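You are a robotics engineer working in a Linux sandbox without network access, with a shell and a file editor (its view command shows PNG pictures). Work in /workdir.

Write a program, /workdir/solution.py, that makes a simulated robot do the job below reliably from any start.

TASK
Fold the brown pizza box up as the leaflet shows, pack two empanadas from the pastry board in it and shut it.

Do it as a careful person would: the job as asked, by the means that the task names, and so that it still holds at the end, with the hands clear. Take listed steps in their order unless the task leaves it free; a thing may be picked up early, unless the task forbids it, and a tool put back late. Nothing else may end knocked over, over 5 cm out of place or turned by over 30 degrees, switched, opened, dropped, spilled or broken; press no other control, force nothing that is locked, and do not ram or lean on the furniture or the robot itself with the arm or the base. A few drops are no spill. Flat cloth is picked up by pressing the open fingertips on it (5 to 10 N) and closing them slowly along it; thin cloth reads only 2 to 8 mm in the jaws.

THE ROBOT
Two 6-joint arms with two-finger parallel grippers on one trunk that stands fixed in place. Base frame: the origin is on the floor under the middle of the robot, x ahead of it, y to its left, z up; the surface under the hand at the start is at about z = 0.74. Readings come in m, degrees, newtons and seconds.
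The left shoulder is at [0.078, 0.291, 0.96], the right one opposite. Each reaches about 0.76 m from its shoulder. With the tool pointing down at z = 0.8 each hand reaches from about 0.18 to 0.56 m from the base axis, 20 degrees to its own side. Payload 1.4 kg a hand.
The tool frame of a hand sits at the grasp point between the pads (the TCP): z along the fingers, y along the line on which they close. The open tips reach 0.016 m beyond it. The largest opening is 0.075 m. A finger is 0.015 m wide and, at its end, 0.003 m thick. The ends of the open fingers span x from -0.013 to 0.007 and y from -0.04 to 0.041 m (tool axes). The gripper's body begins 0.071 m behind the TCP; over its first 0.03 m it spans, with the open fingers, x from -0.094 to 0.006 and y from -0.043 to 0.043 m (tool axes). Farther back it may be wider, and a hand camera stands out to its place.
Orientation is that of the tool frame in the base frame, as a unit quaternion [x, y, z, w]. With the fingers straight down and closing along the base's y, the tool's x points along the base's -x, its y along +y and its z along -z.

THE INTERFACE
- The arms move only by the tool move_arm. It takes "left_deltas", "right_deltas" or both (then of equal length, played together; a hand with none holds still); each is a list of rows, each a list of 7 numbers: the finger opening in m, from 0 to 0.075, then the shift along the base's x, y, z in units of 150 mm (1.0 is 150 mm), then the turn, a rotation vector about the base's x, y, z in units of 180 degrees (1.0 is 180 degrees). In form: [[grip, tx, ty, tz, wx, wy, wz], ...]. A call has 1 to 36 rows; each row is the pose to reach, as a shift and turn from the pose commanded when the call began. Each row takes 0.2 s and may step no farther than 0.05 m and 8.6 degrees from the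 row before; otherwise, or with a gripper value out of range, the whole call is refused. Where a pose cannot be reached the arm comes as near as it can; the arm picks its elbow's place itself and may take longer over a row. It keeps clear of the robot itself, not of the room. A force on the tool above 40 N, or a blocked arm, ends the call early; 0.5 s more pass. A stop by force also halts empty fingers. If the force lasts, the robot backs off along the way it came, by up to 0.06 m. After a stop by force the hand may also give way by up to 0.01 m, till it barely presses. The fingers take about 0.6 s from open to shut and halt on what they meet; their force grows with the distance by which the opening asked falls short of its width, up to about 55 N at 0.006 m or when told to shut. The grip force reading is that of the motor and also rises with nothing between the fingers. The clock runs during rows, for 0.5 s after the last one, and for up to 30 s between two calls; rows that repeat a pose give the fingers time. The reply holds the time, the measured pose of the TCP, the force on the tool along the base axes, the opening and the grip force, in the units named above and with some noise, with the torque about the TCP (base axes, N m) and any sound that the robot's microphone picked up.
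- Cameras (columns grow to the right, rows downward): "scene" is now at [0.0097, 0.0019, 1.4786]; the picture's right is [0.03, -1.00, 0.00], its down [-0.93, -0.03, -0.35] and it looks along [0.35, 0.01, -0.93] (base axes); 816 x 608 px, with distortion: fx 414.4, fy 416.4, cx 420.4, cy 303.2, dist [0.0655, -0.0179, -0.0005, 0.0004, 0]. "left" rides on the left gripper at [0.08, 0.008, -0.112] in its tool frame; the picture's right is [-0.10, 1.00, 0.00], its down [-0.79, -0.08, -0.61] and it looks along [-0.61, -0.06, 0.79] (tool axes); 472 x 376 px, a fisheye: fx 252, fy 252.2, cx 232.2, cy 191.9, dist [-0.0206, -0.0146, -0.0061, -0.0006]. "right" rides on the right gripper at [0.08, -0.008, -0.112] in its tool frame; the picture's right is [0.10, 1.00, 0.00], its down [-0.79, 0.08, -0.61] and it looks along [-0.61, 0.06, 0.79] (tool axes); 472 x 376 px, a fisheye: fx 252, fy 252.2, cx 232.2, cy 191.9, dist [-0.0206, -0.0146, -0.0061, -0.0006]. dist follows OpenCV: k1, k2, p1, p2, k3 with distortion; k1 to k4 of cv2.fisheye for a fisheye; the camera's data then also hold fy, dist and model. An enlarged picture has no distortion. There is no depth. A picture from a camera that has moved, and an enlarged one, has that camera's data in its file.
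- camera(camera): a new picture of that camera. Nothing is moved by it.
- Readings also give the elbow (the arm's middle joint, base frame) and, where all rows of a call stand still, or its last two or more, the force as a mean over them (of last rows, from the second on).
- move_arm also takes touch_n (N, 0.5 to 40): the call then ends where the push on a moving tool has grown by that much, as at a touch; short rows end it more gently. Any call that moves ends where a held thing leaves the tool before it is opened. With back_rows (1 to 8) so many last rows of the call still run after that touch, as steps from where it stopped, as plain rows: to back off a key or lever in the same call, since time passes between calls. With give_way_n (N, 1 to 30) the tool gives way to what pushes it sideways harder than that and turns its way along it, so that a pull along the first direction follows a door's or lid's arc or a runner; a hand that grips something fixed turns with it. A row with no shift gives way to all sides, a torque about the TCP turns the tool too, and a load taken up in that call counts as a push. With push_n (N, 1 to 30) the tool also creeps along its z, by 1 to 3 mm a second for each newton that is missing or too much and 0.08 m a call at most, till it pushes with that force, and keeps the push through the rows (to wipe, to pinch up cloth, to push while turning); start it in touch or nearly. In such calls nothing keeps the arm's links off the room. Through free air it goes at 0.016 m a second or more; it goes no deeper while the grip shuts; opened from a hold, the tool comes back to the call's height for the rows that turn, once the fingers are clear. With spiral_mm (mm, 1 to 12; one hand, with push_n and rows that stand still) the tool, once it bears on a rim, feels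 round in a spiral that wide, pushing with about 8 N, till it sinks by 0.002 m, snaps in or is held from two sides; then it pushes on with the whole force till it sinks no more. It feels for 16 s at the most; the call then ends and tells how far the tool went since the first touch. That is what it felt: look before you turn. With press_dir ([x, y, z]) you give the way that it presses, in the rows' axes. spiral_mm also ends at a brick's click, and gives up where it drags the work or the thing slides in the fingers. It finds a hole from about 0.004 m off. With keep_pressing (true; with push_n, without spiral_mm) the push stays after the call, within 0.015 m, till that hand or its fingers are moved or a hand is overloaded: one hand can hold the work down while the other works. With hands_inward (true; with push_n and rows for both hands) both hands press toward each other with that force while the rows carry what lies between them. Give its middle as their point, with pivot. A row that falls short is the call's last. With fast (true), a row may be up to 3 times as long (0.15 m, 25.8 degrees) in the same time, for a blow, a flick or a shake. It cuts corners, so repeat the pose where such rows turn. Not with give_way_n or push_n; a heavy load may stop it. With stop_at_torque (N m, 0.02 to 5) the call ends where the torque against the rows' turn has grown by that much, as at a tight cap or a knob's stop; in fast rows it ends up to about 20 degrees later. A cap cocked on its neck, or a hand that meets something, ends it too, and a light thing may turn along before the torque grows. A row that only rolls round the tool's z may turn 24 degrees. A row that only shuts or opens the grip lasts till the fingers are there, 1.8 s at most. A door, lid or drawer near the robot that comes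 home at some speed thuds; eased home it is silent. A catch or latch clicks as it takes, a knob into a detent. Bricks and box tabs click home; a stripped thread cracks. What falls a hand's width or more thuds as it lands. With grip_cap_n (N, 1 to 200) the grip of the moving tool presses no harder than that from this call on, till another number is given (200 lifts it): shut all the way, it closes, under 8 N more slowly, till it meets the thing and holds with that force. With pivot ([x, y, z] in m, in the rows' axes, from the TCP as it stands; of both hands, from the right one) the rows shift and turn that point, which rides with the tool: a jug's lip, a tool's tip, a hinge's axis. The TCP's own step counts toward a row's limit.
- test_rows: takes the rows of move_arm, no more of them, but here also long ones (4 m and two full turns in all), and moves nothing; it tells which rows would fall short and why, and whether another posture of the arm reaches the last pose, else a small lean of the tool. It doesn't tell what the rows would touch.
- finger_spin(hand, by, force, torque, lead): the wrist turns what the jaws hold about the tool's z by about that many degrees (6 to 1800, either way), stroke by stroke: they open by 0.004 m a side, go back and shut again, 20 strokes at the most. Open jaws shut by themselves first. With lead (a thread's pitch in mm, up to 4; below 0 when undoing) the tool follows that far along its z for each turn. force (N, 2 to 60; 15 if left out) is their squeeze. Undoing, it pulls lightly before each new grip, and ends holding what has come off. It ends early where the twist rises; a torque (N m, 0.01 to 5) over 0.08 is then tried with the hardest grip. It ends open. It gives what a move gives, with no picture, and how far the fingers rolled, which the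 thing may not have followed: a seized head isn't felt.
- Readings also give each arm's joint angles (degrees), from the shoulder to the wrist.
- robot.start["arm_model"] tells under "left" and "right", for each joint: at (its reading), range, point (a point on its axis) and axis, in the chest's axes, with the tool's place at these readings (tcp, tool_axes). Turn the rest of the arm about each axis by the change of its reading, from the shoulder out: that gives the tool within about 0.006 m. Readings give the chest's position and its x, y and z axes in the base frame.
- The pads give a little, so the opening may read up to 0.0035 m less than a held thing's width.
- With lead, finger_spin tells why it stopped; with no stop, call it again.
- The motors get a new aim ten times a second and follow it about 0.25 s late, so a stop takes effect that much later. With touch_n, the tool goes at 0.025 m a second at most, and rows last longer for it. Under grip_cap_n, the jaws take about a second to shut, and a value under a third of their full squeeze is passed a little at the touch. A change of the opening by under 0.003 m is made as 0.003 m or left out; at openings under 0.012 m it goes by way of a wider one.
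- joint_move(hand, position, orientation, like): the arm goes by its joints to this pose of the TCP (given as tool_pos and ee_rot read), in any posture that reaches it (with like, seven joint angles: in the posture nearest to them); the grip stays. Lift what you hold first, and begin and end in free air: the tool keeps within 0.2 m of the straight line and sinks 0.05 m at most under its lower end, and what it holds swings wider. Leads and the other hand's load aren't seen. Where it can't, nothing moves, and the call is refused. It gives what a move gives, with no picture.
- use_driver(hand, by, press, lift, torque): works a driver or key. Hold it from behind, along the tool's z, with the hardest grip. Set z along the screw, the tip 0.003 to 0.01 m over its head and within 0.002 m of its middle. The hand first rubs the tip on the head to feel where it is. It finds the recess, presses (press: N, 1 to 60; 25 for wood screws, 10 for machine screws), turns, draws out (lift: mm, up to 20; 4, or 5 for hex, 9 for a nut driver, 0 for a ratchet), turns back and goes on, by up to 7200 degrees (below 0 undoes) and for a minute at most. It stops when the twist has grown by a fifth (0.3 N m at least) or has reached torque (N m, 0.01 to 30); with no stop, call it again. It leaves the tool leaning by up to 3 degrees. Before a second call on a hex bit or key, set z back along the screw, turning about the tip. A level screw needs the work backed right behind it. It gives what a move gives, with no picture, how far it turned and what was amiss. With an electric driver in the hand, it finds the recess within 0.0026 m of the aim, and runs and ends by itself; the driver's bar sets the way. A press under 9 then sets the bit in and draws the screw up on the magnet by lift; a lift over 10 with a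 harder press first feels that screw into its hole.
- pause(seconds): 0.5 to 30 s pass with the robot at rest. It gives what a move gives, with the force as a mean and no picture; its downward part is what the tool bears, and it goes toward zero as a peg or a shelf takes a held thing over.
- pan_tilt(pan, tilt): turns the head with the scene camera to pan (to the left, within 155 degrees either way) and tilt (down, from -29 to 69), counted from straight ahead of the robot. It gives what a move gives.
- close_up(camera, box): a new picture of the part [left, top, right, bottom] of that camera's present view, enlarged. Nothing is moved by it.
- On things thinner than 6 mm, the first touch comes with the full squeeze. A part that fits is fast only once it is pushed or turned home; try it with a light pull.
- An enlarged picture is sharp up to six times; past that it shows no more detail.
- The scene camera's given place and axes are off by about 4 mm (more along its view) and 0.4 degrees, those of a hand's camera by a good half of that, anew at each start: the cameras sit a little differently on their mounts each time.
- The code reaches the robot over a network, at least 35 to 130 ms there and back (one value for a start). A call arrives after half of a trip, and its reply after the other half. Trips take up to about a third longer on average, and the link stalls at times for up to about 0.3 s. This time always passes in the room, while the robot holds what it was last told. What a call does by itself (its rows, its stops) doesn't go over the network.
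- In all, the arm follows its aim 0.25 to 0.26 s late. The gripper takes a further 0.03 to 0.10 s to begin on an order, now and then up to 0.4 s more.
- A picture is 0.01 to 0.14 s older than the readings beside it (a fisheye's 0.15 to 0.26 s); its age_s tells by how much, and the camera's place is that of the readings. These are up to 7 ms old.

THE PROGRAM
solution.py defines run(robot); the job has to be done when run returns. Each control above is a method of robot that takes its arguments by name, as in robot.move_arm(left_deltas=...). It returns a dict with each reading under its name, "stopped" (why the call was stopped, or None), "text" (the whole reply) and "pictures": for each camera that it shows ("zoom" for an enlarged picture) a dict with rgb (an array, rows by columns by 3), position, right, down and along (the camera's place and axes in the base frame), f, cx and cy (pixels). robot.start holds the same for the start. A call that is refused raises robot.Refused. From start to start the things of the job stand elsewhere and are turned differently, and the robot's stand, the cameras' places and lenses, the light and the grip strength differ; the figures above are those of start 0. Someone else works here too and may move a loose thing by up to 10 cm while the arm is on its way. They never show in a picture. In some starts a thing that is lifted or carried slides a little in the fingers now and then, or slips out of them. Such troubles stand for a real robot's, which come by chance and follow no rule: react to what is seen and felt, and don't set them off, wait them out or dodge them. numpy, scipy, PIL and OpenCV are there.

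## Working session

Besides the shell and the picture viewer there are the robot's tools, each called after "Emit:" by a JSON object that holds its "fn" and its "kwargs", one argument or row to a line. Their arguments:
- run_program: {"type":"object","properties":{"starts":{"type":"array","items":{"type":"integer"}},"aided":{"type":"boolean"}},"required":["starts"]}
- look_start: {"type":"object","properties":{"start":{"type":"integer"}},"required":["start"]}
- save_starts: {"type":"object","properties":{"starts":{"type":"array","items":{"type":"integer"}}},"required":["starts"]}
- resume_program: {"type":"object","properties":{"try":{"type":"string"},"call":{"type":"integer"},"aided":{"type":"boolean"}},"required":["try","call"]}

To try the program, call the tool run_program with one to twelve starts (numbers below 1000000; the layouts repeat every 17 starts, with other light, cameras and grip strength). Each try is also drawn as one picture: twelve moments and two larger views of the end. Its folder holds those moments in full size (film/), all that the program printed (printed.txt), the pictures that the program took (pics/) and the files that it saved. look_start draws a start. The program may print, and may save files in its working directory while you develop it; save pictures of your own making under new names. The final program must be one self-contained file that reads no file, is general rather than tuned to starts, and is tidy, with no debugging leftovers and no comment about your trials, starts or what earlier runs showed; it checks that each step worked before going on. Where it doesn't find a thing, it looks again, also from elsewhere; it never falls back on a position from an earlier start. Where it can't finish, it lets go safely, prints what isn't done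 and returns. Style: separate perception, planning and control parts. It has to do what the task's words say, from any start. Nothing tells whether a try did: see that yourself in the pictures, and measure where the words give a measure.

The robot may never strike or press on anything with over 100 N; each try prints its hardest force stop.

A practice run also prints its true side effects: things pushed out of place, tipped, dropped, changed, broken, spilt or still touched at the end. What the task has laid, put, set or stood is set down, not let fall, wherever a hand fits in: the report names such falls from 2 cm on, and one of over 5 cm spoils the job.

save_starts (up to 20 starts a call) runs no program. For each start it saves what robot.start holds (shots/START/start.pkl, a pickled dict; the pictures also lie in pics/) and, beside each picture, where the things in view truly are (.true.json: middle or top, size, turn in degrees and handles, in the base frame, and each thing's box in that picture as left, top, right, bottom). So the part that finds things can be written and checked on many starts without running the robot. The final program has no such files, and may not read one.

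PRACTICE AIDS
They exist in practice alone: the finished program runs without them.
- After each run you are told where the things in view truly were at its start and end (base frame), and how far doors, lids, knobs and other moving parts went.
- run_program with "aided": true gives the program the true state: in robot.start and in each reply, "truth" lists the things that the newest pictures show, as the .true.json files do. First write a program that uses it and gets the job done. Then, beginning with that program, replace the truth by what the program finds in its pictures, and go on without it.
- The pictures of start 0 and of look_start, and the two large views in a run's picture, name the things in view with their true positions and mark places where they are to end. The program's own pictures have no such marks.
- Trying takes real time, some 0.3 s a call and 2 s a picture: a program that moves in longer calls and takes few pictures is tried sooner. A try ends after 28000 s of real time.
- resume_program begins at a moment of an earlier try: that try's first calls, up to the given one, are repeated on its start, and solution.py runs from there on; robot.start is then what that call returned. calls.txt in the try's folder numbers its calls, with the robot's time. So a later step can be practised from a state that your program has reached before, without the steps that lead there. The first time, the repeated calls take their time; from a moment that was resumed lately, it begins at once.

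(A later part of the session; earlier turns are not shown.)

Emit:
{"fn": "run_program", "kwargs": {
  "starts": [86,88,92,94,98,100,95,102,89,97,90,99],
  "aided": true
}}

```text
start 86: the program ran to its end; ended at 1123 s after 865 calls; force stops 0; side effects: none; picture: runs/101_start86/film.png
truly, at the start (base frame, m): brown pizza box middle [0.357, 0.154, 0.741], turned 29.0 degrees; empanada middle [0.447, -0.182, 0.769], turned 130.0 degrees; brown pizza box inside top [0.356, 0.156, 0.743], turned 29.0 degrees; empanada middle [0.511, -0.114, 0.769], turned 142.0 degrees; new sieve middle [0.41, -0.46, 0.786], turned -90.0 degrees; ring nut middle [0.31, -0.49, 0.75], turned 180.0 degrees; brown pizza box left side middle [0.267, 0.104, 0.741], turned to 0.0 degrees (shut 90.0, open 0.0); brown pizza box left back ear middle [0.22, 0.19, 0.741], turned to 0.0 degrees (shut 90.0, open 0.0); brown pizza box back wall middle [0.309, 0.24, 0.741], turned to -0.0 degrees (shut 90.0, open 0.0); brown pizza box front wall middle [0.404, 0.068, 0.741], turned to -0.0 degrees (shut 90.0, open 0.0); brown pizza box left front ear middle [0.315, 0.017, 0.741], turned to -0.0 degrees (shut 90.0, open 0.0); brown pizza box wall top middle [0.416, 0.046, 0.741], turned to -0.0 degrees (shut 90.0, open 0.0); brown pizza box right side middle [0.447, 0.204, 0.741], turned to 0.0 degrees (shut 90.0, open 0.0); brown pizza box inner wall middle [0.428, 0.025, 0.741], turned to 0.0 degrees (shut 90.0, open 0.0); brown pizza box right back ear middle [0.4, 0.289, 0.741], turned to 0.0 degrees (shut 90.0, open 0.0); brown pizza box lid middle [0.264, 0.322, 0.741], turned to -0.0 degrees (shut 90.0, open 0.0)
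truly, at the end (base frame, m): brown pizza box middle [0.405, 0.1, 0.741], turned 1.0 degrees; empanada middle [0.447, -0.182, 0.769], turned 130.0 degrees; brown pizza box inside top [0.405, 0.101, 0.743], turned 1.0 degrees; empanada middle [0.511, -0.114, 0.769], turned 142.0 degrees; brown pizza box lid flap middle [0.4, 0.335, 0.862], turned to 40.0 degrees (shut 90.0, open 0.0); ring nut middle [0.31, -0.49, 0.75], turned 180.0 degrees; new sieve middle [0.41, -0.46, 0.786], turned -90.0 degrees; brown pizza box left lid wing middle [0.325, 0.263, 0.821], turned to 89.9 degrees (shut 90.0, open 0.0); brown pizza box lid middle [0.402, 0.271, 0.806], turned to -0.0 degrees (shut 90.0, open 0.0); brown pizza box right lid wing middle [0.479, 0.266, 0.821], turned to 90.0 degrees (shut 90.0, open 0.0); rusty sieve middle [0.52, -0.38, 0.786], turned -90.0 degrees; brown pizza box left back ear middle [0.346, 0.172, 0.763], turned to 88.2 degrees (shut 90.0, open 0.0); brown pizza box back wall middle [0.403, 0.194, 0.754], turned to 34.2 degrees (shut 90.0, open 0.0); brown pizza box right back ear middle [0.461, 0.174, 0.763], turned to 88.6 degrees (shut 90.0, open 0.0); brown pizza box left side middle [0.323, 0.098, 0.763], turned to 89.6 degrees (shut 90.0, open 0.0); pastry board middle [0.479, -0.148, 0.747], turned 137.0 degrees
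truly, parts that move: brown pizza box left side turns from 90 (shut) to 0 (open) degrees: 0 at the start, 0 to 159.3 on the way, 89.6 at the end; brown pizza box left back ear turns from 90 (shut) to 0 (open) degrees: 0 at the start, -71.6 to 171.6 on the way, 88.2 at the end; brown pizza box back wall turns from 90 (shut) to 0 (open) degrees: -0 at the start, -0.3 to 90.6 on the way, 34.2 at the end; brown pizza box front wall turns from 90 (shut) to 0 (open) degrees: -0 at the start, -0.2 to 91 on the way, 89.4 at the end; brown pizza box left front ear turns from 90 (shut) to 0 (open) degrees: -0 at the start, -71.6 to 166.1 on the way, 89.5 at the end; brown pizza box wall top turns from 90 (shut) to 0 (open) degrees: -0 at the start, -0 to 97.4 on the way, 83 at the end; brown pizza box right side turns from 90 (shut) to 0 (open) degrees: 0 at the start, 0 to 154.4 on the way, 89.4 at the end; brown pizza box inner wall turns from 90 (shut) to 0 (open) degrees: 0 at the start, 0 to 109.1 on the way, 96 at the end
Gave up: could not pack two empanadas. Not done: pack two empanadas; shut the lid.

start 88: the program ran to its end; ended at 1243 s after 1011 calls; force stops 0; side effects: none; picture: runs/101_start88/film.png
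truly, at the start (base frame, m): brown pizza box middle [0.393, 0.173, 0.741], turned -12.0 degrees; empanada middle [0.413, -0.222, 0.769], turned -37.0 degrees; brown pizza box inside top [0.393, 0.175, 0.743], turned -12.0 degrees; empanada middle [0.475, -0.153, 0.769], turned -49.0 degrees; brown pizza box left side middle [0.292, 0.195, 0.741], turned to 0.0 degrees (shut 90.0, open 0.0); pastry board middle [0.444, -0.187, 0.747], turned -42.0 degrees; brown pizza box front wall middle [0.373, 0.077, 0.741], turned to -0.0 degrees (shut 90.0, open 0.0); brown pizza box back wall middle [0.413, 0.27, 0.741], turned to -0.0 degrees (shut 90.0, open 0.0); brown pizza box left front ear middle [0.272, 0.096, 0.741], turned to -0.0 degrees (shut 90.0, open 0.0); brown pizza box wall top middle [0.368, 0.053, 0.741], turned to -0.0 degrees (shut 90.0, open 0.0); brown pizza box left back ear middle [0.313, 0.29, 0.741], turned to 0.0 degrees (shut 90.0, open 0.0); brown pizza box right side middle [0.494, 0.152, 0.741], turned to 0.0 degrees (shut 90.0, open 0.0); brown pizza box inner wall middle [0.363, 0.029, 0.741], turned to 0.0 degrees (shut 90.0, open 0.0); brown pizza box right front ear middle [0.473, 0.054, 0.741], turned to -0.0 degrees (shut 90.0, open 0.0); brown pizza box right back ear middle [0.514, 0.248, 0.741], turned to 0.0 degrees (shut 90.0, open 0.0); brown pizza box lid middle [0.432, 0.361, 0.741], turned to 0.0 degrees (shut 90.0, open 0.0)
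truly, at the end (base frame, m): brown pizza box middle [0.41, 0.072, 0.741], turned -1.0 degrees; empanada middle [0.439, 0.084, 0.758], turned 86.0 degrees; brown pizza box inside top [0.41, 0.074, 0.743], turned -1.0 degrees; empanada middle [0.373, 0.075, 0.758], turned 88.0 degrees; ring nut middle [0.31, -0.49, 0.75], turned 180.0 degrees; new sieve middle [0.41, -0.46, 0.786], turned -90.0 degrees; rusty sieve middle [0.52, -0.38, 0.786], turned -90.0 degrees; brown pizza box left back ear middle [0.354, 0.147, 0.763], turned to 89.4 degrees (shut 90.0, open 0.0); brown pizza box back wall middle [0.411, 0.15, 0.763], turned to 87.2 degrees (shut 90.0, open 0.0); pastry board middle [0.444, -0.187, 0.747], turned -42.0 degrees; brown pizza box right back ear middle [0.468, 0.145, 0.763], turned to 89.4 degrees (shut 90.0, open 0.0); brown pizza box left lid wing middle [0.333, 0.079, 0.765], turned to 90.4 degrees (shut 90.0, open 0.0); brown pizza box left side middle [0.328, 0.074, 0.763], turned to 89.7 degrees (shut 90.0, open 0.0); scrap tray middle [0.41, -0.8, 0.755], turned -90.0 degrees; brown pizza box lid middle [0.41, 0.079, 0.781], turned to 95.4 degrees (shut 90.0, open 0.0)
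truly, parts that move: brown pizza box left side turns from 90 (shut) to 0 (open) degrees: 0 at the start, 0 to 152.5 on the way, 89.7 at the end; brown pizza box front wall turns from 90 (shut) to 0 (open) degrees: -0 at the start, -1.5 to 90.7 on the way, 89.3 at the end; brown pizza box back wall turns from 90 (shut) to 0 (open) degrees: -0 at the start, -0.6 to 90.6 on the way, 87.2 at the end; brown pizza box left front ear turns from 90 (shut) to 0 (open) degrees: -0 at the start, -49.2 to 165.8 on the way, 89.5 at the end; brown pizza box wall top turns from 90 (shut) to 0 (open) degrees: -0 at the start, -0.1 to 98.4 on the way, 85.9 at the end; brown pizza box left back ear turns from 90 (shut) to 0 (open) degrees: 0 at the start, -49.2 to 171.8 on the way, 89.4 at the end; brown pizza box right side turns from 90 (shut) to 0 (open) degrees: 0 at the start, 0 to 159.7 on the way, 90.7 at the end; brown pizza box inner wall turns from 90 (shut) to 0 (open) degrees: 0 at the start, -1 to 107.2 on the way, 93.4 at the end

start 92: the program ran to its end; ended at 1267 s after 981 calls; force stops 0; side effects: none; picture: runs/101_start92/film.png
truly, at the start (base frame, m): brown pizza box middle [0.488, 0.172, 0.741], turned 32.0 degrees; empanada middle [0.46, -0.153, 0.769], turned 113.0 degrees; brown pizza box inside top [0.488, 0.173, 0.743], turned 32.0 degrees; empanada middle [0.371, -0.18, 0.769], turned 101.0 degrees; new sieve middle [0.46, -0.51, 0.786], turned -90.0 degrees; ring nut middle [0.36, -0.54, 0.75], turned 180.0 degrees; brown pizza box left back ear middle [0.35, 0.201, 0.741], turned to 0.0 degrees (shut 90.0, open 0.0); brown pizza box left lid wing middle [0.307, 0.288, 0.741], turned to 0.0 degrees (shut 90.0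, open 0.0); rusty sieve middle [0.57, -0.43, 0.786], turned -90.0 degrees; brown pizza box left side middle [0.401, 0.117, 0.741], turned to 0.0 degrees (shut 90.0, open 0.0); brown pizza box back wall middle [0.437, 0.255, 0.741], turned to -0.0 degrees (shut 90.0, open 0.0); brown pizza box lid middle [0.388, 0.334, 0.741], turned to 0.0 degrees (shut 90.0, open 0.0); brown pizza box left front ear middle [0.453, 0.032, 0.741], turned to -0.0 degrees (shut 90.0, open 0.0); brown pizza box lid flap middle [0.342, 0.41, 0.741], turned to 0.0 degrees (shut 90.0, open 0.0); brown pizza box front wall middle [0.54, 0.088, 0.741], turned to -0.0 degrees (shut 90.0, open 0.0); brown pizza box right back ear middle [0.525, 0.309, 0.741], turned to 0.0 degrees (shut 90.0, open 0.0)
truly, at the end (base frame, m): brown pizza box middle [0.378, 0.1, 0.741], turned -14.0 degrees; empanada middle [0.406, 0.09, 0.758], turned 79.0 degrees; brown pizza box inside top [0.378, 0.101, 0.743], turned -14.0 degrees; empanada middle [0.349, 0.112, 0.758], turned 73.0 degrees; ring nut middle [0.36, -0.54, 0.75], turned 180.0 degrees; new sieve middle [0.46, -0.51, 0.786], turned -90.0 degrees; brown pizza box left back ear middle [0.339, 0.185, 0.763], turned to 89.4 degrees (shut 90.0, open 0.0); rusty sieve middle [0.57, -0.43, 0.786], turned -90.0 degrees; brown pizza box back wall middle [0.396, 0.175, 0.763], turned to 87.6 degrees (shut 90.0, open 0.0); brown pizza box left lid wing middle [0.304, 0.122, 0.765], turned to 90.2 degrees (shut 90.0, open 0.0); brown pizza box left side middle [0.298, 0.119, 0.763], turned to 89.6 degrees (shut 90.0, open 0.0); pastry board middle [0.416, -0.167, 0.747], turned 108.0 degrees; brown pizza box right back ear middle [0.45, 0.158, 0.763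], turned to 89.4 degrees (shut 90.0, open 0.0); brown pizza box lid middle [0.379, 0.106, 0.781], turned to 95.0 degrees (shut 90.0, open 0.0)
truly, parts that move: brown pizza box left back ear turns from 90 (shut) to 0 (open) degrees: 0 at the start, -56.4 to 169.7 on the way, 89.4 at the end; brown pizza box left lid wing turns from 90 (shut) to 0 (open) degrees: 0 at the start, 0 to 172 on the way, 90.2 at the end; brown pizza box left side turns from 90 (shut) to 0 (open) degrees: 0 at the start, 0 to 155.1 on the way, 89.6 at the end; brown pizza box back wall turns from 90 (shut) to 0 (open) degrees: -0 at the start, -0.2 to 90.6 on the way, 87.6 at the end; brown pizza box lid turns from 90 (shut) to 0 (open) degrees: 0 at the start, -1 to 95 on the way, 95 at the end; brown pizza box left front ear turns from 90 (shut) to 0 (open) degrees: -0 at the start, -56.5 to 172 on the way, 89.5 at the end; brown pizza box lid flap turns from 90 (shut) to 0 (open) degrees: 0 at the start, 0 to 111.4 on the way, 84.5 at the end; brown pizza box front wall turns from 90 (shut) to 0 (open) degrees: -0 at the start, -0.1 to 90.9 on the way, 89.3 at the end

start 94: the program ran to its end; ended at 1318 s after 996 calls; force stops 0; side effects: none; picture: runs/101_start94/film.png
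truly, at the start (base frame, m): brown pizza box middle [0.426, 0.262, 0.741], turned 5.0 degrees; empanada middle [0.5, -0.061, 0.769], turned 145.0 degrees; brown pizza box inside top [0.426, 0.264, 0.743], turned 5.0 degrees; empanada middle [0.44, -0.132, 0.769], turned 133.0 degrees; ring nut middle [0.36, -0.39, 0.75], turned 180.0 degrees; new sieve middle [0.46, -0.36, 0.786], turned -90.0 degrees; brown pizza box left side middle [0.323, 0.253, 0.741], turned to 0.0 degrees (shut 90.0, open 0.0); brown pizza box left front ear middle [0.333, 0.153, 0.741], turned to -0.0 degrees (shut 90.0, open 0.0); brown pizza box left back ear middle [0.315, 0.35, 0.741], turned to 0.0 degrees (shut 90.0, open 0.0); brown pizza box front wall middle [0.435, 0.164, 0.741], turned to -0.0 degrees (shut 90.0, open 0.0); brown pizza box back wall middle [0.417, 0.36, 0.741], turned to -0.0 degrees (shut 90.0, open 0.0); brown pizza box wall top middle [0.437, 0.139, 0.741], turned to -0.0 degrees (shut 90.0, open 0.0); brown pizza box inner wall middle [0.44, 0.115, 0.741], turned to 0.0 degrees (shut 90.0, open 0.0); rusty sieve middle [0.57, -0.28, 0.786], turned -90.0 degrees; brown pizza box left lid wing middle [0.315, 0.447, 0.741], turned to 0.0 degrees (shut 90.0, open 0.0); brown pizza box right side middle [0.529, 0.272, 0.741], turned to 0.0 degrees (shut 90.0, open 0.0)
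truly, at the end (base frame, m): brown pizza box middle [0.355, 0.064, 0.741], turned -27.0 degrees; empanada middle [0.388, 0.054, 0.758], turned 64.0 degrees; brown pizza box inside top [0.356, 0.065, 0.743], turned -27.0 degrees; empanada middle [0.33, 0.084, 0.758], turned -113.0 degrees; ring nut middle [0.36, -0.39, 0.75], turned 180.0 degrees; new sieve middle [0.46, -0.36, 0.786], turned -90.0 degrees; brown pizza box left back ear middle [0.337, 0.155, 0.763], turned to 89.6 degrees (shut 90.0, open 0.0); scrap tray middle [0.46, -0.7, 0.755], turned -90.0 degrees; rusty sieve middle [0.57, -0.28, 0.786], turned -90.0 degrees; brown pizza box back wall middle [0.39, 0.133, 0.763], turned to 87.7 degrees (shut 90.0, open 0.0); brown pizza box left lid wing middle [0.288, 0.103, 0.765], turned to 90.8 degrees (shut 90.0, open 0.0); brown pizza box left side middle [0.282, 0.101, 0.763], turned to 89.6 degrees (shut 90.0, open 0.0); brown pizza box lid middle [0.358, 0.07, 0.781], turned to 94.9 degrees (shut 90.0, open 0.0); brown pizza box right back ear middle [0.439, 0.103, 0.763], turned to 89.4 degrees (shut 90.0, open 0.0)
truly, parts that move: brown pizza box left side turns from 90 (shut) to 0 (open) degrees: 0 at the start, 0 to 159.7 on the way, 89.6 at the end; brown pizza box left front ear turns from 90 (shut) to 0 (open) degrees: -0 at the start, -72.9 to 172 on the way, 89.6 at the end; brown pizza box left back ear turns from 90 (shut) to 0 (open) degrees: 0 at the start, -72.9 to 172 on the way, 89.6 at the end; brown pizza box front wall turns from 90 (shut) to 0 (open) degrees: -0 at the start, -0.2 to 92.5 on the way, 89.5 at the end; brown pizza box back wall turns from 90 (shut) to 0 (open) degrees: -0 at the start, -0.2 to 90.6 on the way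, 87.7 at the end; brown pizza box wall top turns from 90 (shut) to 0 (open) degrees: -0 at the start, -0.7 to 79.3 on the way, 76.2 at the end; brown pizza box inner wall turns from 90 (shut) to 0 (open) degrees: 0 at the start, 0 to 121.2 on the way, 102.5 at the end; brown pizza box left lid wing turns from 90 (shut) to 0 (open) degrees: 0 at the start, 0 to 172 on the way, 90.8 at the end

start 98: the program ran to its end; ended at 1296 s after 990 calls; force stops 0; side effects: none; picture: runs/101_start98/film.png
truly, at the start (base frame, m): brown pizza box middle [0.474, 0.149, 0.741], turned 20.0 degrees; empanada middle [0.456, -0.146, 0.769], turned -73.0 degrees; brown pizza box inside top [0.473, 0.15, 0.743], turned 20.0 degrees; empanada middle [0.372, -0.183, 0.769], turned -61.0 degrees; ring nut middle [0.36, -0.44, 0.75], turned 180.0 degrees; brown pizza box left back ear middle [0.344, 0.206, 0.741], turned to 0.0 degrees (shut 90.0, open 0.0); new sieve middle [0.46, -0.41, 0.786], turned -90.0 degrees; brown pizza box left side middle [0.377, 0.114, 0.741], turned to 0.0 degrees (shut 90.0, open 0.0); brown pizza box left lid wing middle [0.321, 0.3, 0.741], turned to 0.0 degrees (shut 90.0, open 0.0); brown pizza box back wall middle [0.441, 0.241, 0.741], turned to -0.0 degrees (shut 90.0, open 0.0); brown pizza box left front ear middle [0.41, 0.02, 0.741], turned to -0.0 degrees (shut 90.0, open 0.0); brown pizza box lid middle [0.41, 0.329, 0.741], turned to 0.0 degrees (shut 90.0, open 0.0); brown pizza box front wall middle [0.507, 0.056, 0.741], turned to -0.0 degrees (shut 90.0, open 0.0); brown pizza box wall top middle [0.515, 0.033, 0.741], turned to -0.0 degrees (shut 90.0, open 0.0); brown pizza box lid flap middle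 [0.38, 0.412, 0.741], turned to 0.0 degrees (shut 90.0, open 0.0); rusty sieve middle [0.57, -0.33, 0.786], turned -90.0 degrees
truly, at the end (base frame, m): brown pizza box middle [0.401, 0.079, 0.741], turned -10.0 degrees; empanada middle [0.43, 0.075, 0.758], turned -98.0 degrees; brown pizza box inside top [0.401, 0.08, 0.743], turned -10.0 degrees; empanada middle [0.368, 0.087, 0.758], turned -98.0 degrees; ring nut middle [0.36, -0.44, 0.75], turned 180.0 degrees; new sieve middle [0.46, -0.41, 0.786], turned -90.0 degrees; brown pizza box left back ear middle [0.357, 0.161, 0.763], turned to 89.4 degrees (shut 90.0, open 0.0); rusty sieve middle [0.57, -0.33, 0.786], turned -90.0 degrees; brown pizza box back wall middle [0.414, 0.155, 0.763], turned to 87.2 degrees (shut 90.0, open 0.0); pastry board middle [0.414, -0.164, 0.747], turned -66.0 degrees; brown pizza box left lid wing middle [0.326, 0.097, 0.765], turned to 90.5 degrees (shut 90.0, open 0.0); brown pizza box left side middle [0.32, 0.092, 0.763], turned to 90.0 degrees (shut 90.0, open 0.0); brown pizza box right back ear middle [0.469, 0.142, 0.763], turned to 89.4 degrees (shut 90.0, open 0.0); scrap tray middle [0.46, -0.75, 0.755], turned -90.0 degrees; brown pizza box lid middle [0.402, 0.086, 0.781], turned to 95.4 degrees (shut 90.0, open 0.0)
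truly, parts that move: brown pizza box left back ear turns from 90 (shut) to 0 (open) degrees: 0 at the start, -74 to 172 on the way, 89.4 at the end; brown pizza box left side turns from 90 (shut) to 0 (open) degrees: 0 at the start, 0 to 159.8 on the way, 90 at the end; brown pizza box left lid wing turns from 90 (shut) to 0 (open) degrees: 0 at the start, 0 to 172 on the way, 90.5 at the end; brown pizza box back wall turns from 90 (shut) to 0 (open) degrees: -0 at the start, -0.3 to 90.6 on the way, 87.2 at the end; brown pizza box left front ear turns from 90 (shut) to 0 (open) degrees: -0 at the start, -74 to 171.3 on the way, 89.6 at the end; brown pizza box lid turns from 90 (shut) to 0 (open) degrees: 0 at the start, -0.2 to 95.4 on the way, 95.4 at the end; brown pizza box front wall turns from 90 (shut) to 0 (open) degrees: -0 at the start, -0.1 to 92.1 on the way, 89.4 at the end; brown pizza box wall top turns from 90 (shut) to 0 (open) degrees: -0 at the start, -0.4 to 97.3 on the way, 82 at the end

start 100: the program ran to its end; ended at 1380 s after 1043 calls; force stops 0; side effects: none; picture: runs/101_start100/film.png
truly, at the start (base frame, m): brown pizza box middle [0.442, 0.24, 0.741], turned 3.0 degrees; empanada middle [0.509, -0.104, 0.769], turned -30.0 degrees; brown pizza box inside top [0.442, 0.241, 0.743], turned 3.0 degrees; empanada middle [0.562, -0.028, 0.769], turned -42.0 degrees; ring nut middle [0.36, -0.39, 0.75], turned -180.0 degrees; new sieve middle [0.46, -0.36, 0.786], turned -90.0 degrees; brown pizza box left lid wing middle [0.339, 0.429, 0.741], turned to 0.0 degrees (shut 90.0, open 0.0); brown pizza box left back ear middle [0.335, 0.332, 0.741], turned to 0.0 degrees (shut 90.0, open 0.0);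 brown pizza box lid flap middle [0.428, 0.519, 0.741], turned to 0.0 degrees (shut 90.0, open 0.0); brown pizza box lid middle [0.433, 0.431, 0.741], turned to 0.0 degrees (shut 90.0, open 0.0); scrap tray middle [0.46, -0.7, 0.755], turned -90.0 degrees; rusty sieve middle [0.57, -0.28, 0.786], turned -90.0 degrees; brown pizza box back wall middle [0.437, 0.338, 0.741], turned to -0.0 degrees (shut 90.0, open 0.0); brown pizza box left side middle [0.339, 0.235, 0.741], turned to 0.0 degrees (shut 90.0, open 0.0); brown pizza box right lid wing middle [0.526, 0.438, 0.741], turned to 0.0 degrees (shut 90.0, open 0.0); brown pizza box right back ear middle [0.54, 0.342, 0.741], turned to 0.0 degrees (shut 90.0, open 0.0)
truly, at the end (base frame, m): brown pizza box middle [0.408, 0.095, 0.741], turned -12.0 degrees; empanada middle [0.44, 0.093, 0.758], turned 79.0 degrees; brown pizza box inside top [0.408, 0.097, 0.743], turned -12.0 degrees; empanada middle [0.377, 0.106, 0.758], turned -101.0 degrees; ring nut middle [0.36, -0.39, 0.75], turned -180.0 degrees; new sieve middle [0.46, -0.36, 0.786], turned -90.0 degrees; brown pizza box left back ear middle [0.367, 0.179, 0.763], turned to 89.5 degrees (shut 90.0, open 0.0); brown pizza box back wall middle [0.424, 0.171, 0.763], turned to 87.3 degrees (shut 90.0, open 0.0); scrap tray middle [0.46, -0.7, 0.755], turned -90.0 degrees; brown pizza box left lid wing middle [0.334, 0.116, 0.765], turned to 91.4 degrees (shut 90.0, open 0.0); brown pizza box left side middle [0.328, 0.112, 0.763], turned to 90.0 degrees (shut 90.0, open 0.0); rusty sieve middle [0.57, -0.28, 0.786], turned -90.0 degrees; brown pizza box right back ear middle [0.479, 0.155, 0.763], turned to 89.4 degrees (shut 90.0, open 0.0); brown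 pizza box lid middle [0.409, 0.102, 0.781], turned to 95.3 degrees (shut 90.0, open 0.0)
truly, parts that move: brown pizza box left lid wing turns from 90 (shut) to 0 (open) degrees: 0 at the start, 0 to 172 on the way, 91.4 at the end; brown pizza box left back ear turns from 90 (shut) to 0 (open) degrees: 0 at the start, -76.2 to 172 on the way, 89.5 at the end; brown pizza box lid flap turns from 90 (shut) to 0 (open) degrees: 0 at the start, 0 to 108.7 on the way, 84.2 at the end; brown pizza box lid turns from 90 (shut) to 0 (open) degrees: 0 at the start, -0.1 to 95.3 on the way, 95.3 at the end; brown pizza box back wall turns from 90 (shut) to 0 (open) degrees: -0 at the start, -0.8 to 90.6 on the way, 87.3 at the end; brown pizza box left side turns from 90 (shut) to 0 (open) degrees: 0 at the start, 0 to 160.3 on the way, 90 at the end; brown pizza box right lid wing turns from 90 (shut) to 0 (open) degrees: 0 at the start, 0 to 172 on the way, 92.6 at the end; brown pizza box right back ear turns from 90 (shut) to 0 (open) degrees: 0 at the start, -34.2 to 172 on the way, 89.4 at the end

start 95: the program ran to its end; ended at 1486 s after 1131 calls; force stops 0; side effects: none; picture: runs/101_start95/film.png
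truly, at the start (base frame, m): brown pizza box middle [0.322, 0.086, 0.741], turned 1.0 degrees; empanada middle [0.257, -0.207, 0.769], turned 95.0 degrees; brown pizza box inside top [0.322, 0.087, 0.743], turned 1.0 degrees; empanada middle [0.348, -0.188, 0.769], turned 107.0 degrees; pastry board middle [0.302, -0.197, 0.747], turned 102.0 degrees; rusty sieve middle [0.42, -0.33, 0.786], turned -90.0 degrees; brown pizza box inner wall middle [0.326, -0.062, 0.741], turned to 0.0 degrees (shut 90.0, open 0.0); brown pizza box wall top middle [0.325, -0.037, 0.741], turned to -0.0 degrees (shut 90.0, open 0.0); brown pizza box back wall middle [0.32, 0.184, 0.741], turned to -0.0 degrees (shut 90.0, open 0.0); brown pizza box front wall middle [0.325, -0.013, 0.741], turned to -0.0 degrees (shut 90.0, open 0.0); brown pizza box left side middle [0.219, 0.083, 0.741], turned to 0.0 degrees (shut 90.0, open 0.0); brown pizza box left back ear middle [0.217, 0.181, 0.741], turned to 0.0 degrees (shut 90.0, open 0.0); new sieve middle [0.31, -0.41, 0.786], turned -90.0 degrees; brown pizza box right side middle [0.425, 0.088, 0.741], turned to 0.0 degrees (shut 90.0, open 0.0); brown pizza box right back ear middle [0.423, 0.186, 0.741], turned to 0.0 degrees (shut 90.0, open 0.0); brown pizza box right front ear middle [0.428, -0.012, 0.741], turned to -0.0 degrees (shut 90.0, open 0.0)
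truly, at the end (base frame, m): brown pizza box middle [0.377, 0.082, 0.741], turned -12.0 degrees; empanada middle [0.409, 0.075, 0.758], turned 76.0 degrees; brown pizza box inside top [0.378, 0.084, 0.743], turned -12.0 degrees; empanada middle [0.343, 0.086, 0.758], turned 82.0 degrees; new sieve middle [0.31, -0.41, 0.786], turned -90.0 degrees; ring nut middle [0.21, -0.44, 0.75], turned 180.0 degrees; rusty sieve middle [0.42, -0.33, 0.786], turned -90.0 degrees; pastry board middle [0.302, -0.197, 0.747], turned 102.0 degrees; brown pizza box left back ear middle [0.336, 0.166, 0.763], turned to 89.5 degrees (shut 90.0, open 0.0); scrap tray middle [0.31, -0.75, 0.755], turned -90.0 degrees; brown pizza box back wall middle [0.393, 0.158, 0.763], turned to 89.2 degrees (shut 90.0, open 0.0); brown pizza box left lid wing middle [0.303, 0.101, 0.765], turned to 90.2 degrees (shut 90.0, open 0.0); brown pizza box left side middle [0.297, 0.099, 0.763], turned to 89.4 degrees (shut 90.0, open 0.0); leaflet middle [0.658, -0.398, 0.873], turned -84.0 degrees; brown pizza box right back ear middle [0.448, 0.142, 0.763], turned to 92.2 degrees (shut 90.0, open 0.0); brown pizza box lid middle [0.378, 0.088, 0.781], turned to 93.5 degrees (shut 90.0, open 0.0)
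truly, parts that move: brown pizza box inner wall turns from 90 (shut) to 0 (open) degrees: 0 at the start, -1 to 107.9 on the way, 92.5 at the end; brown pizza box wall top turns from 90 (shut) to 0 (open) degrees: -0 at the start, -0.1 to 97.9 on the way, 86.6 at the end; brown pizza box back wall turns from 90 (shut) to 0 (open) degrees: -0 at the start, -0.3 to 90.6 on the way, 89.2 at the end; brown pizza box front wall turns from 90 (shut) to 0 (open) degrees: -0 at the start, -0.1 to 91 on the way, 89.3 at the end; brown pizza box left side turns from 90 (shut) to 0 (open) degrees: 0 at the start, 0 to 159.9 on the way, 89.4 at the end; brown pizza box left back ear turns from 90 (shut) to 0 (open) degrees: 0 at the start, -74.1 to 169.4 on the way, 89.5 at the end; brown pizza box right side turns from 90 (shut) to 0 (open) degrees: 0 at the start, 0 to 153.1 on the way, 89.6 at the end; brown pizza box right back ear turns from 90 (shut) to 0 (open) degrees: 0 at the start, -50.5 to 172 on the way, 92.2 at the end

start 102: the program ran to its end; ended at 1422 s after 1025 calls; force stops 0; side effects: none; picture: runs/101_start102/film.png
truly, at the start (base frame, m): brown pizza box middle [0.261, 0.141, 0.741], turned -39.0 degrees; empanada middle [0.296, -0.126, 0.769], turned -121.0 degrees; brown pizza box inside top [0.262, 0.142, 0.743], turned -39.0 degrees; empanada middle [0.372, -0.18, 0.769], turned -133.0 degrees; brown pizza box right side middle [0.342, 0.076, 0.741], turned to 0.0 degrees (shut 90.0, open 0.0); brown pizza box back wall middle [0.323, 0.217, 0.741], turned to -0.0 degrees (shut 90.0, open 0.0); brown pizza box right back ear middle [0.403, 0.152, 0.741], turned to 0.0 degrees (shut 90.0, open 0.0); pastry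 board middle [0.334, -0.153, 0.747], turned -126.0 degrees; brown pizza box front wall middle [0.2, 0.064, 0.741], turned to -0.0 degrees (shut 90.0, open 0.0); brown pizza box right front ear middle [0.279, -0.002, 0.741], turned to -0.0 degrees (shut 90.0, open 0.0); brown pizza box left side middle [0.181, 0.205, 0.741], turned to 0.0 degrees (shut 90.0, open 0.0); brown pizza box wall top middle [0.184, 0.045, 0.741], turned to 0.0 degrees (shut 90.0, open 0.0); brown pizza box left back ear middle [0.242, 0.281, 0.741], turned to 0.0 degrees (shut 90.0, open 0.0); brown pizza box lid middle [0.381, 0.29, 0.741], turned to 0.0 degrees (shut 90.0, open 0.0); brown pizza box right lid wing middle [0.456, 0.233, 0.741], turned to 0.0 degrees (shut 90.0, open 0.0); brown pizza box inner wall middle [0.169, 0.026, 0.741], turned to 0.0 degrees (shut 90.0, open 0.0)
truly, at the end (base frame, m): brown pizza box middle [0.38, 0.077, 0.741], turned -7.0 degrees; empanada middle [0.408, 0.078, 0.758], turned -100.0 degrees; brown pizza box inside top [0.38, 0.079, 0.743], turned -7.0 degrees; empanada middle [0.348, 0.089, 0.758], turned -98.0 degrees; new sieve middle [0.31, -0.41, 0.786], turned -90.0 degrees; ring nut middle [0.21, -0.44, 0.75], turned 180.0 degrees; rusty sieve middle [0.42, -0.33, 0.786], turned -90.0 degrees; brown pizza box left back ear middle [0.332, 0.158, 0.763], turned to 89.4 degrees (shut 90.0, open 0.0); scrap tray middle [0.31, -0.75, 0.755], turned -90.0 degrees; brown pizza box back wall middle [0.389, 0.154, 0.763], turned to 87.7 degrees (shut 90.0, open 0.0); pastry board middle [0.334, -0.153, 0.747], turned -126.0 degrees; brown pizza box left lid wing middle [0.304, 0.092, 0.765], turned to 90.4 degrees (shut 90.0, open 0.0); brown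 pizza box right back ear middle [0.446, 0.143, 0.763], turned to 89.4 degrees (shut 90.0, open 0.0); brown pizza box left side middle [0.299, 0.088, 0.763], turned to 89.6 degrees (shut 90.0, open 0.0); leaflet middle [0.658, -0.398, 0.873], turned -84.0 degrees; brown pizza box lid middle [0.38, 0.084, 0.781], turned to 94.9 degrees (shut 90.0, open 0.0)
truly, parts that move: brown pizza box right side turns from 90 (shut) to 0 (open) degrees: 0 at the start, 0 to 142.7 on the way, 89.6 at the end; brown pizza box back wall turns from 90 (shut) to 0 (open) degrees: -0 at the start, -0.6 to 90.6 on the way, 87.7 at the end; brown pizza box right back ear turns from 90 (shut) to 0 (open) degrees: 0 at the start, -17.9 to 171.5 on the way, 89.4 at the end; brown pizza box front wall turns from 90 (shut) to 0 (open) degrees: -0 at the start, -0.1 to 91.1 on the way, 89.3 at the end; brown pizza box right front ear turns from 90 (shut) to 0 (open) degrees: -0 at the start, -17.9 to 169.2 on the way, 89.5 at the end; brown pizza box left side turns from 90 (shut) to 0 (open) degrees: 0 at the start, 0 to 150.3 on the way, 89.6 at the end; brown pizza box wall top turns from 90 (shut) to 0 (open) degrees: 0 at the start, 0 to 98 on the way, 86.7 at the end; brown pizza box left back ear turns from 90 (shut) to 0 (open) degrees: 0 at the start, -40.2 to 172 on the way, 89.4 at the end

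start 89: the program ran to its end; ended at 1370 s after 1067 calls; force stops 1, the hardest at 40 N; side effects: none; picture: runs/101_start89/film.png
truly, at the start (base frame, m): brown pizza box middle [0.274, 0.017, 0.741], turned -13.0 degrees; empanada middle [0.252, -0.275, 0.769], turned -106.0 degrees; brown pizza box inside top [0.274, 0.019, 0.743], turned -13.0 degrees; empanada middle [0.339, -0.309, 0.769], turned -118.0 degrees; pastry board middle [0.295, -0.292, 0.747], turned -111.0 degrees; brown pizza box front wall middle [0.252, -0.079, 0.741], turned to -0.0 degrees (shut 90.0, open 0.0); brown pizza box right side middle [0.375, -0.006, 0.741], turned to 0.0 degrees (shut 90.0, open 0.0); brown pizza box wall top middle [0.247, -0.103, 0.741], turned to -0.0 degrees (shut 90.0, open 0.0); brown pizza box left side middle [0.173, 0.04, 0.741], turned to 0.0 degrees (shut 90.0, open 0.0); brown pizza box back wall middle [0.296, 0.113, 0.741], turned to -0.0 degrees (shut 90.0, open 0.0); brown pizza box right front ear middle [0.352, -0.104, 0.741], turned to -0.0 degrees (shut 90.0, open 0.0); brown pizza box inner wall middle [0.241, -0.127, 0.741], turned to 0.0 degrees (shut 90.0, open 0.0); brown pizza box left front ear middle [0.151, -0.058, 0.741], turned to -0.0 degrees (shut 90.0, open 0.0); brown pizza box right back ear middle [0.396, 0.09, 0.741], turned to 0.0 degrees (shut 90.0, open 0.0); rusty sieve middle [0.42, -0.48, 0.786], turned -90.0 degrees; brown pizza box left back ear middle [0.195, 0.135, 0.741], turned to 0.0 degrees (shut 90.0, open 0.0)
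truly, at the end (base frame, m): brown pizza box middle [0.374, 0.058, 0.741], turned -8.0 degrees; empanada middle [0.404, 0.051, 0.758], turned -98.0 degrees; brown pizza box inside top [0.374, 0.06, 0.743], turned -8.0 degrees; empanada middle [0.341, 0.065, 0.758], turned -96.0 degrees; new sieve middle [0.31, -0.56, 0.786], turned -90.0 degrees; rusty sieve middle [0.42, -0.48, 0.786], turned -90.0 degrees; ring nut middle [0.21, -0.59, 0.75], turned 180.0 degrees; pastry board middle [0.295, -0.292, 0.747], turned -111.0 degrees; brown pizza box left back ear middle [0.327, 0.139, 0.763], turned to 89.3 degrees (shut 90.0, open 0.0); brown pizza box back wall middle [0.384, 0.135, 0.763], turned to 87.2 degrees (shut 90.0, open 0.0); brown pizza box left lid wing middle [0.298, 0.074, 0.765], turned to 88.7 degrees (shut 90.0, open 0.0); brown pizza box right back ear middle [0.44, 0.123, 0.763], turned to 89.3 degrees (shut 90.0, open 0.0); brown pizza box left side middle [0.293, 0.07, 0.763], turned to 89.7 degrees (shut 90.0, open 0.0); leaflet middle [0.658, -0.548, 0.873], turned -84.0 degrees; brown pizza box lid middle [0.375, 0.065, 0.781], turned to 95.4 degrees (shut 90.0, open 0.0)
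truly, parts that move: brown pizza box front wall turns from 90 (shut) to 0 (open) degrees: -0 at the start, -0.1 to 91.2 on the way, 89.4 at the end; brown pizza box right side turns from 90 (shut) to 0 (open) degrees: 0 at the start, 0 to 147.7 on the way, 89.7 at the end; brown pizza box wall top turns from 90 (shut) to 0 (open) degrees: -0 at the start, -0.1 to 98.1 on the way, 82.5 at the end; brown pizza box left side turns from 90 (shut) to 0 (open) degrees: 0 at the start, 0 to 155.9 on the way, 89.7 at the end; brown pizza box back wall turns from 90 (shut) to 0 (open) degrees: -0 at the start, -0.3 to 90.6 on the way, 87.2 at the end; brown pizza box right front ear turns from 90 (shut) to 0 (open) degrees: -0 at the start, -31.5 to 172 on the way, 89.5 at the end; brown pizza box inner wall turns from 90 (shut) to 0 (open) degrees: 0 at the start, -0.3 to 106.7 on the way, 96.5 at the end; brown pizza box left front ear turns from 90 (shut) to 0 (open) degrees: -0 at the start, -59.2 to 170.5 on the way, 89.5 at the end

start 97: the program ran to its end; ended at 1166 s after 961 calls; force stops 0; side effects: none; picture: runs/101_start97/film.png
truly, at the start (base frame, m): brown pizza box middle [0.333, 0.183, 0.741], turned -6.0 degrees; empanada middle [0.339, -0.156, 0.769], turned 23.0 degrees; brown pizza box inside top [0.333, 0.185, 0.743], turned -6.0 degrees; empanada middle [0.386, -0.237, 0.769], turned 35.0 degrees; pastry board middle [0.363, -0.196, 0.747], turned 30.0 degrees; brown pizza box front wall middle [0.324, 0.086, 0.741], turned to -0.0 degrees (shut 90.0, open 0.0); brown pizza box wall top middle [0.321, 0.061, 0.741], turned to -0.0 degrees (shut 90.0, open 0.0); brown pizza box inner wall middle [0.319, 0.036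, 0.741], turned to 0.0 degrees (shut 90.0, open 0.0); brown pizza box left front ear middle [0.221, 0.093, 0.741], turned to -0.0 degrees (shut 90.0, open 0.0); brown pizza box left side middle [0.23, 0.193, 0.741], turned to 0.0 degrees (shut 90.0, open 0.0); brown pizza box right front ear middle [0.426, 0.074, 0.741], turned to -0.0 degrees (shut 90.0, open 0.0); brown pizza box right side middle [0.436, 0.173, 0.741], turned to 0.0 degrees (shut 90.0, open 0.0); brown pizza box back wall middle [0.343, 0.281, 0.741], turned to -0.0 degrees (shut 90.0, open 0.0); brown pizza box left back ear middle [0.24, 0.29, 0.741], turned to 0.0 degrees (shut 90.0, open 0.0); brown pizza box right back ear middle [0.445, 0.271, 0.741], turned to 0.0 degrees (shut 90.0, open 0.0); rusty sieve middle [0.47, -0.38, 0.786], turned -90.0 degrees
truly, at the end (base frame, m): brown pizza box middle [0.401, 0.085, 0.741], turned 3.0 degrees; empanada middle [0.432, 0.092, 0.758], turned 89.0 degrees; brown pizza box inside top [0.401, 0.087, 0.743], turned 3.0 degrees; empanada middle [0.364, 0.08, 0.758], turned 88.0 degrees; new sieve middle [0.36, -0.46, 0.786], turned -90.0 degrees; ring nut middle [0.26, -0.49, 0.75], turned 180.0 degrees; rusty sieve middle [0.47, -0.38, 0.786], turned -90.0 degrees; pastry board middle [0.363, -0.196, 0.747], turned 30.0 degrees; brown pizza box left back ear middle [0.341, 0.156, 0.763], turned to 89.3 degrees (shut 90.0, open 0.0); brown pizza box back wall middle [0.398, 0.163, 0.763], turned to 87.0 degrees (shut 90.0, open 0.0); brown pizza box right back ear middle [0.455, 0.161, 0.763], turned to 89.3 degrees (shut 90.0, open 0.0); brown pizza box left lid wing middle [0.324, 0.086, 0.769], turned to 90.3 degrees (shut 90.0, open 0.0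); scrap tray middle [0.36, -0.8, 0.755], turned -90.0 degrees; brown pizza box lid middle [0.401, 0.092, 0.785], turned to 92.2 degrees (shut 90.0, open 0.0); brown pizza box left side middle [0.32, 0.081, 0.763], turned to 89.6 degrees (shut 90.0, open 0.0)
truly, parts that move: brown pizza box front wall turns from 90 (shut) to 0 (open) degrees: -0 at the start, -0.1 to 90.8 on the way, 89.3 at the end; brown pizza box wall top turns from 90 (shut) to 0 (open) degrees: -0 at the start, -0.1 to 98.3 on the way, 84 at the end; brown pizza box inner wall turns from 90 (shut) to 0 (open) degrees: 0 at the start, -0.2 to 107.7 on the way, 95 at the end; brown pizza box left front ear turns from 90 (shut) to 0 (open) degrees: -0 at the start, -44.2 to 170.8 on the way, 89.5 at the end; brown pizza box left side turns from 90 (shut) to 0 (open) degrees: 0 at the start, 0 to 151.4 on the way, 89.6 at the end; brown pizza box right front ear turns from 90 (shut) to 0 (open) degrees: -0 at the start, -36.7 to 172 on the way, 89.5 at the end; brown pizza box right side turns from 90 (shut) to 0 (open) degrees: 0 at the start, 0 to 149.2 on the way, 89.6 at the end; brown pizza box back wall turns from 90 (shut) to 0 (open) degrees: -0 at the start, -0.1 to 90.7 on the way, 87 at the end

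start 90: the program ran to its end; ended at 1176 s after 966 calls; force stops 0; side effects: none; picture: runs/101_start90/film.png
truly, at the start (base frame, m): brown pizza box middle [0.465, 0.065, 0.741], turned -13.0 degrees; empanada middle [0.547, -0.222, 0.769], turned -75.0 degrees; brown pizza box inside top [0.466, 0.067, 0.743], turned -13.0 degrees; empanada middle [0.639, -0.206, 0.769], turned -87.0 degrees; brown pizza box inner wall middle [0.432, -0.079, 0.741], turned to 0.0 degrees (shut 90.0, open 0.0); brown pizza box wall top middle [0.438, -0.055, 0.741], turned to -0.0 degrees (shut 90.0, open 0.0); brown pizza box left lid wing middle [0.418, 0.275, 0.741], turned to 0.0 degrees (shut 90.0, open 0.0); brown pizza box left front ear middle [0.342, -0.009, 0.741], turned to -0.0 degrees (shut 90.0, open 0.0); brown pizza box lid flap middle [0.529, 0.338, 0.741], turned to 0.0 degrees (shut 90.0, open 0.0); brown pizza box front wall middle [0.443, -0.031, 0.741], turned to -0.0 degrees (shut 90.0, open 0.0); pastry board middle [0.593, -0.214, 0.747], turned -80.0 degrees; new sieve middle [0.51, -0.46, 0.786], turned -90.0 degrees; ring nut middle [0.41, -0.49, 0.75], turned 180.0 degrees; brown pizza box lid middle [0.509, 0.252, 0.741], turned to 0.0 degrees (shut 90.0, open 0.0); brown pizza box right front ear middle [0.543, -0.056, 0.741], turned to -0.0 degrees (shut 90.0, open 0.0); brown pizza box left back ear middle [0.387, 0.184, 0.741], turned to 0.0 degrees (shut 90.0, open 0.0)
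truly, at the end (base frame, m): brown pizza box middle [0.45, 0.079, 0.741], turned -9.0 degrees; empanada middle [0.48, 0.077, 0.758], turned -105.0 degrees; brown pizza box inside top [0.451, 0.081, 0.743], turned -9.0 degrees; empanada middle [0.421, 0.089, 0.758], turned -99.0 degrees; ring nut middle [0.41, -0.49, 0.75], turned 180.0 degrees; new sieve middle [0.51, -0.46, 0.786], turned -90.0 degrees; brown pizza box left back ear middle [0.405, 0.16, 0.763], turned to 89.3 degrees (shut 90.0, open 0.0); brown pizza box back wall middle [0.462, 0.156, 0.763], turned to 87.0 degrees (shut 90.0, open 0.0); rusty sieve middle [0.62, -0.38, 0.786], turned -90.0 degrees; brown pizza box left lid wing middle [0.375, 0.095, 0.768], turned to 89.9 degrees (shut 90.0, open 0.0); brown pizza box left side middle [0.37, 0.092, 0.763], turned to 89.6 degrees (shut 90.0, open 0.0); brown pizza box lid middle [0.452, 0.086, 0.785], turned to 92.8 degrees (shut 90.0, open 0.0); brown pizza box right back ear middle [0.518, 0.143, 0.763], turned to 89.3 degrees (shut 90.0, open 0.0)
truly, parts that move: brown pizza box inner wall turns from 90 (shut) to 0 (open) degrees: 0 at the start, -0.5 to 109.9 on the way, 96.5 at the end; brown pizza box wall top turns from 90 (shut) to 0 (open) degrees: -0 at the start, -0.1 to 97.4 on the way, 82.5 at the end; brown pizza box left lid wing turns from 90 (shut) to 0 (open) degrees: 0 at the start, 0 to 172 on the way, 89.9 at the end; brown pizza box left front ear turns from 90 (shut) to 0 (open) degrees: -0 at the start, -75.5 to 172 on the way, 89.5 at the end; brown pizza box lid flap turns from 90 (shut) to 0 (open) degrees: 0 at the start, 0 to 129.2 on the way, 86.6 at the end; brown pizza box front wall turns from 90 (shut) to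 0 (open) degrees: -0 at the start, -0.1 to 92.1 on the way, 89.4 at the end; brown pizza box lid turns from 90 (shut) to 0 (open) degrees: 0 at the start, -3.4 to 92.8 on the way, 92.8 at the end; brown pizza box right front ear turns from 90 (shut) to 0 (open) degrees: -0 at the start, -26.6 to 170.8 on the way, 89.5 at the end

start 99: the program ran to its end; ended at 591 s after 364 calls; force stops 0; side effects: none; picture: runs/101_start99/film.png
truly, at the start (base frame, m): brown pizza box middle [0.478, 0.168, 0.741], turned -5.0 degrees; empanada middle [0.427, -0.139, 0.769], turned 91.0 degrees; brown pizza box inside top [0.478, 0.17, 0.743], turned -5.0 degrees; empanada middle [0.519, -0.126, 0.769], turned 103.0 degrees; ring nut middle [0.41, -0.49, 0.75], turned 180.0 degrees; new sieve middle [0.51, -0.46, 0.786], turned -90.0 degrees; brown pizza box left lid wing middle [0.403, 0.37, 0.741], turned to 0.0 degrees (shut 90.0, open 0.0); brown pizza box left back ear middle [0.384, 0.275, 0.741], turned to 0.0 degrees (shut 90.0, open 0.0); rusty sieve middle [0.62, -0.38, 0.786], turned -90.0 degrees; brown pizza box lid flap middle [0.503, 0.447, 0.741], turned to 0.0 degrees (shut 90.0, open 0.0); brown pizza box lid middle [0.495, 0.359, 0.741], turned to 0.0 degrees (shut 90.0, open 0.0); scrap tray middle [0.51, -0.8, 0.755], turned -90.0 degrees; brown pizza box back wall middle [0.487, 0.266, 0.741], turned to -0.0 degrees (shut 90.0, open 0.0); brown pizza box left side middle [0.375, 0.178, 0.741], turned to 0.0 degrees (shut 90.0, open 0.0); brown pizza box right lid wing middle [0.588, 0.353, 0.741], turned to 0.0 degrees (shut 90.0, open 0.0)
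truly, at the end (base frame, m): brown pizza box middle [0.463, 0.151, 0.742], turned 11.0 degrees; empanada middle [0.427, -0.139, 0.769], turned 91.0 degrees; brown pizza box inside top [0.463, 0.153, 0.743], turned 11.0 degrees; empanada middle [0.519, -0.126, 0.769], turned 103.0 degrees; ring nut middle [0.41, -0.49, 0.75], turned 180.0 degrees; brown pizza box left lid wing middle [0.334, 0.324, 0.742], turned to 0.1 degrees (shut 90.0, open 0.0); brown pizza box lid flap middle [0.409, 0.426, 0.742], turned to 0.1 degrees (shut 90.0, open 0.0); brown pizza box lid middle [0.426, 0.339, 0.741], turned to 0.0 degrees (shut 90.0, open 0.0); new sieve middle [0.51, -0.46, 0.786], turned -90.0 degrees; brown pizza box left back ear middle [0.389, 0.213, 0.767], turned to 87.3 degrees (shut 90.0, open 0.0); brown pizza box right lid wing middle [0.517, 0.36, 0.742], turned to 0.1 degrees (shut 90.0, open 0.0); brown pizza box back wall middle [0.444, 0.248, 0.742], turned to -0.0 degrees (shut 90.0, open 0.0); brown pizza box right back ear middle [0.51, 0.236, 0.767], turned to 88.9 degrees (shut 90.0, open 0.0); brown pizza box left side middle [0.38, 0.135, 0.763], turned to 80.6 degrees (shut 90.0, open 0.0); rusty sieve middle [0.62, -0.38, 0.786], turned -90.0 degrees; pastry board middle [0.473, -0.133, 0.747], turned 98.0 degrees
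truly, parts that move: brown pizza box left lid wing turns from 90 (shut) to 0 (open) degrees: 0 at the start, 0 to 0.1 on the way, 0.1 at the end; brown pizza box left back ear turns from 90 (shut) to 0 (open) degrees: 0 at the start, -40.1 to 169.3 on the way, 87.3 at the end; brown pizza box lid flap turns from 90 (shut) to 0 (open) degrees: 0 at the start, 0 to 0.1 on the way, 0.1 at the end; brown pizza box lid turns from 90 (shut) to 0 (open) degrees: 0 at the start, 0 to 0.1 on the way, 0 at the end; brown pizza box back wall turns from 90 (shut) to 0 (open) degrees: -0 at the start, -0.1 to -0 on the way, -0 at the end; brown pizza box left side turns from 90 (shut) to 0 (open) degrees: 0 at the start, 0 to 150.2 on the way, 80.6 at the end; brown pizza box right lid wing turns from 90 (shut) to 0 (open) degrees: 0 at the start, 0 to 0.1 on the way, 0.1 at the end; brown pizza box right back ear turns from 90 (shut) to 0 (open) degrees: 0 at the start, -29.7 to 172 on the way, 88.9 at the end
Gave up: could not fold the far front ear in. Not done: fold the far front ear in; straighten the far side; straighten the near side; fold the front wall over and click its tabs in; bend the lid's far wing up; bend the lid's near wing up; bend the lid's flap up; crease the back wall; pack two empanadas; shut the lid.
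```

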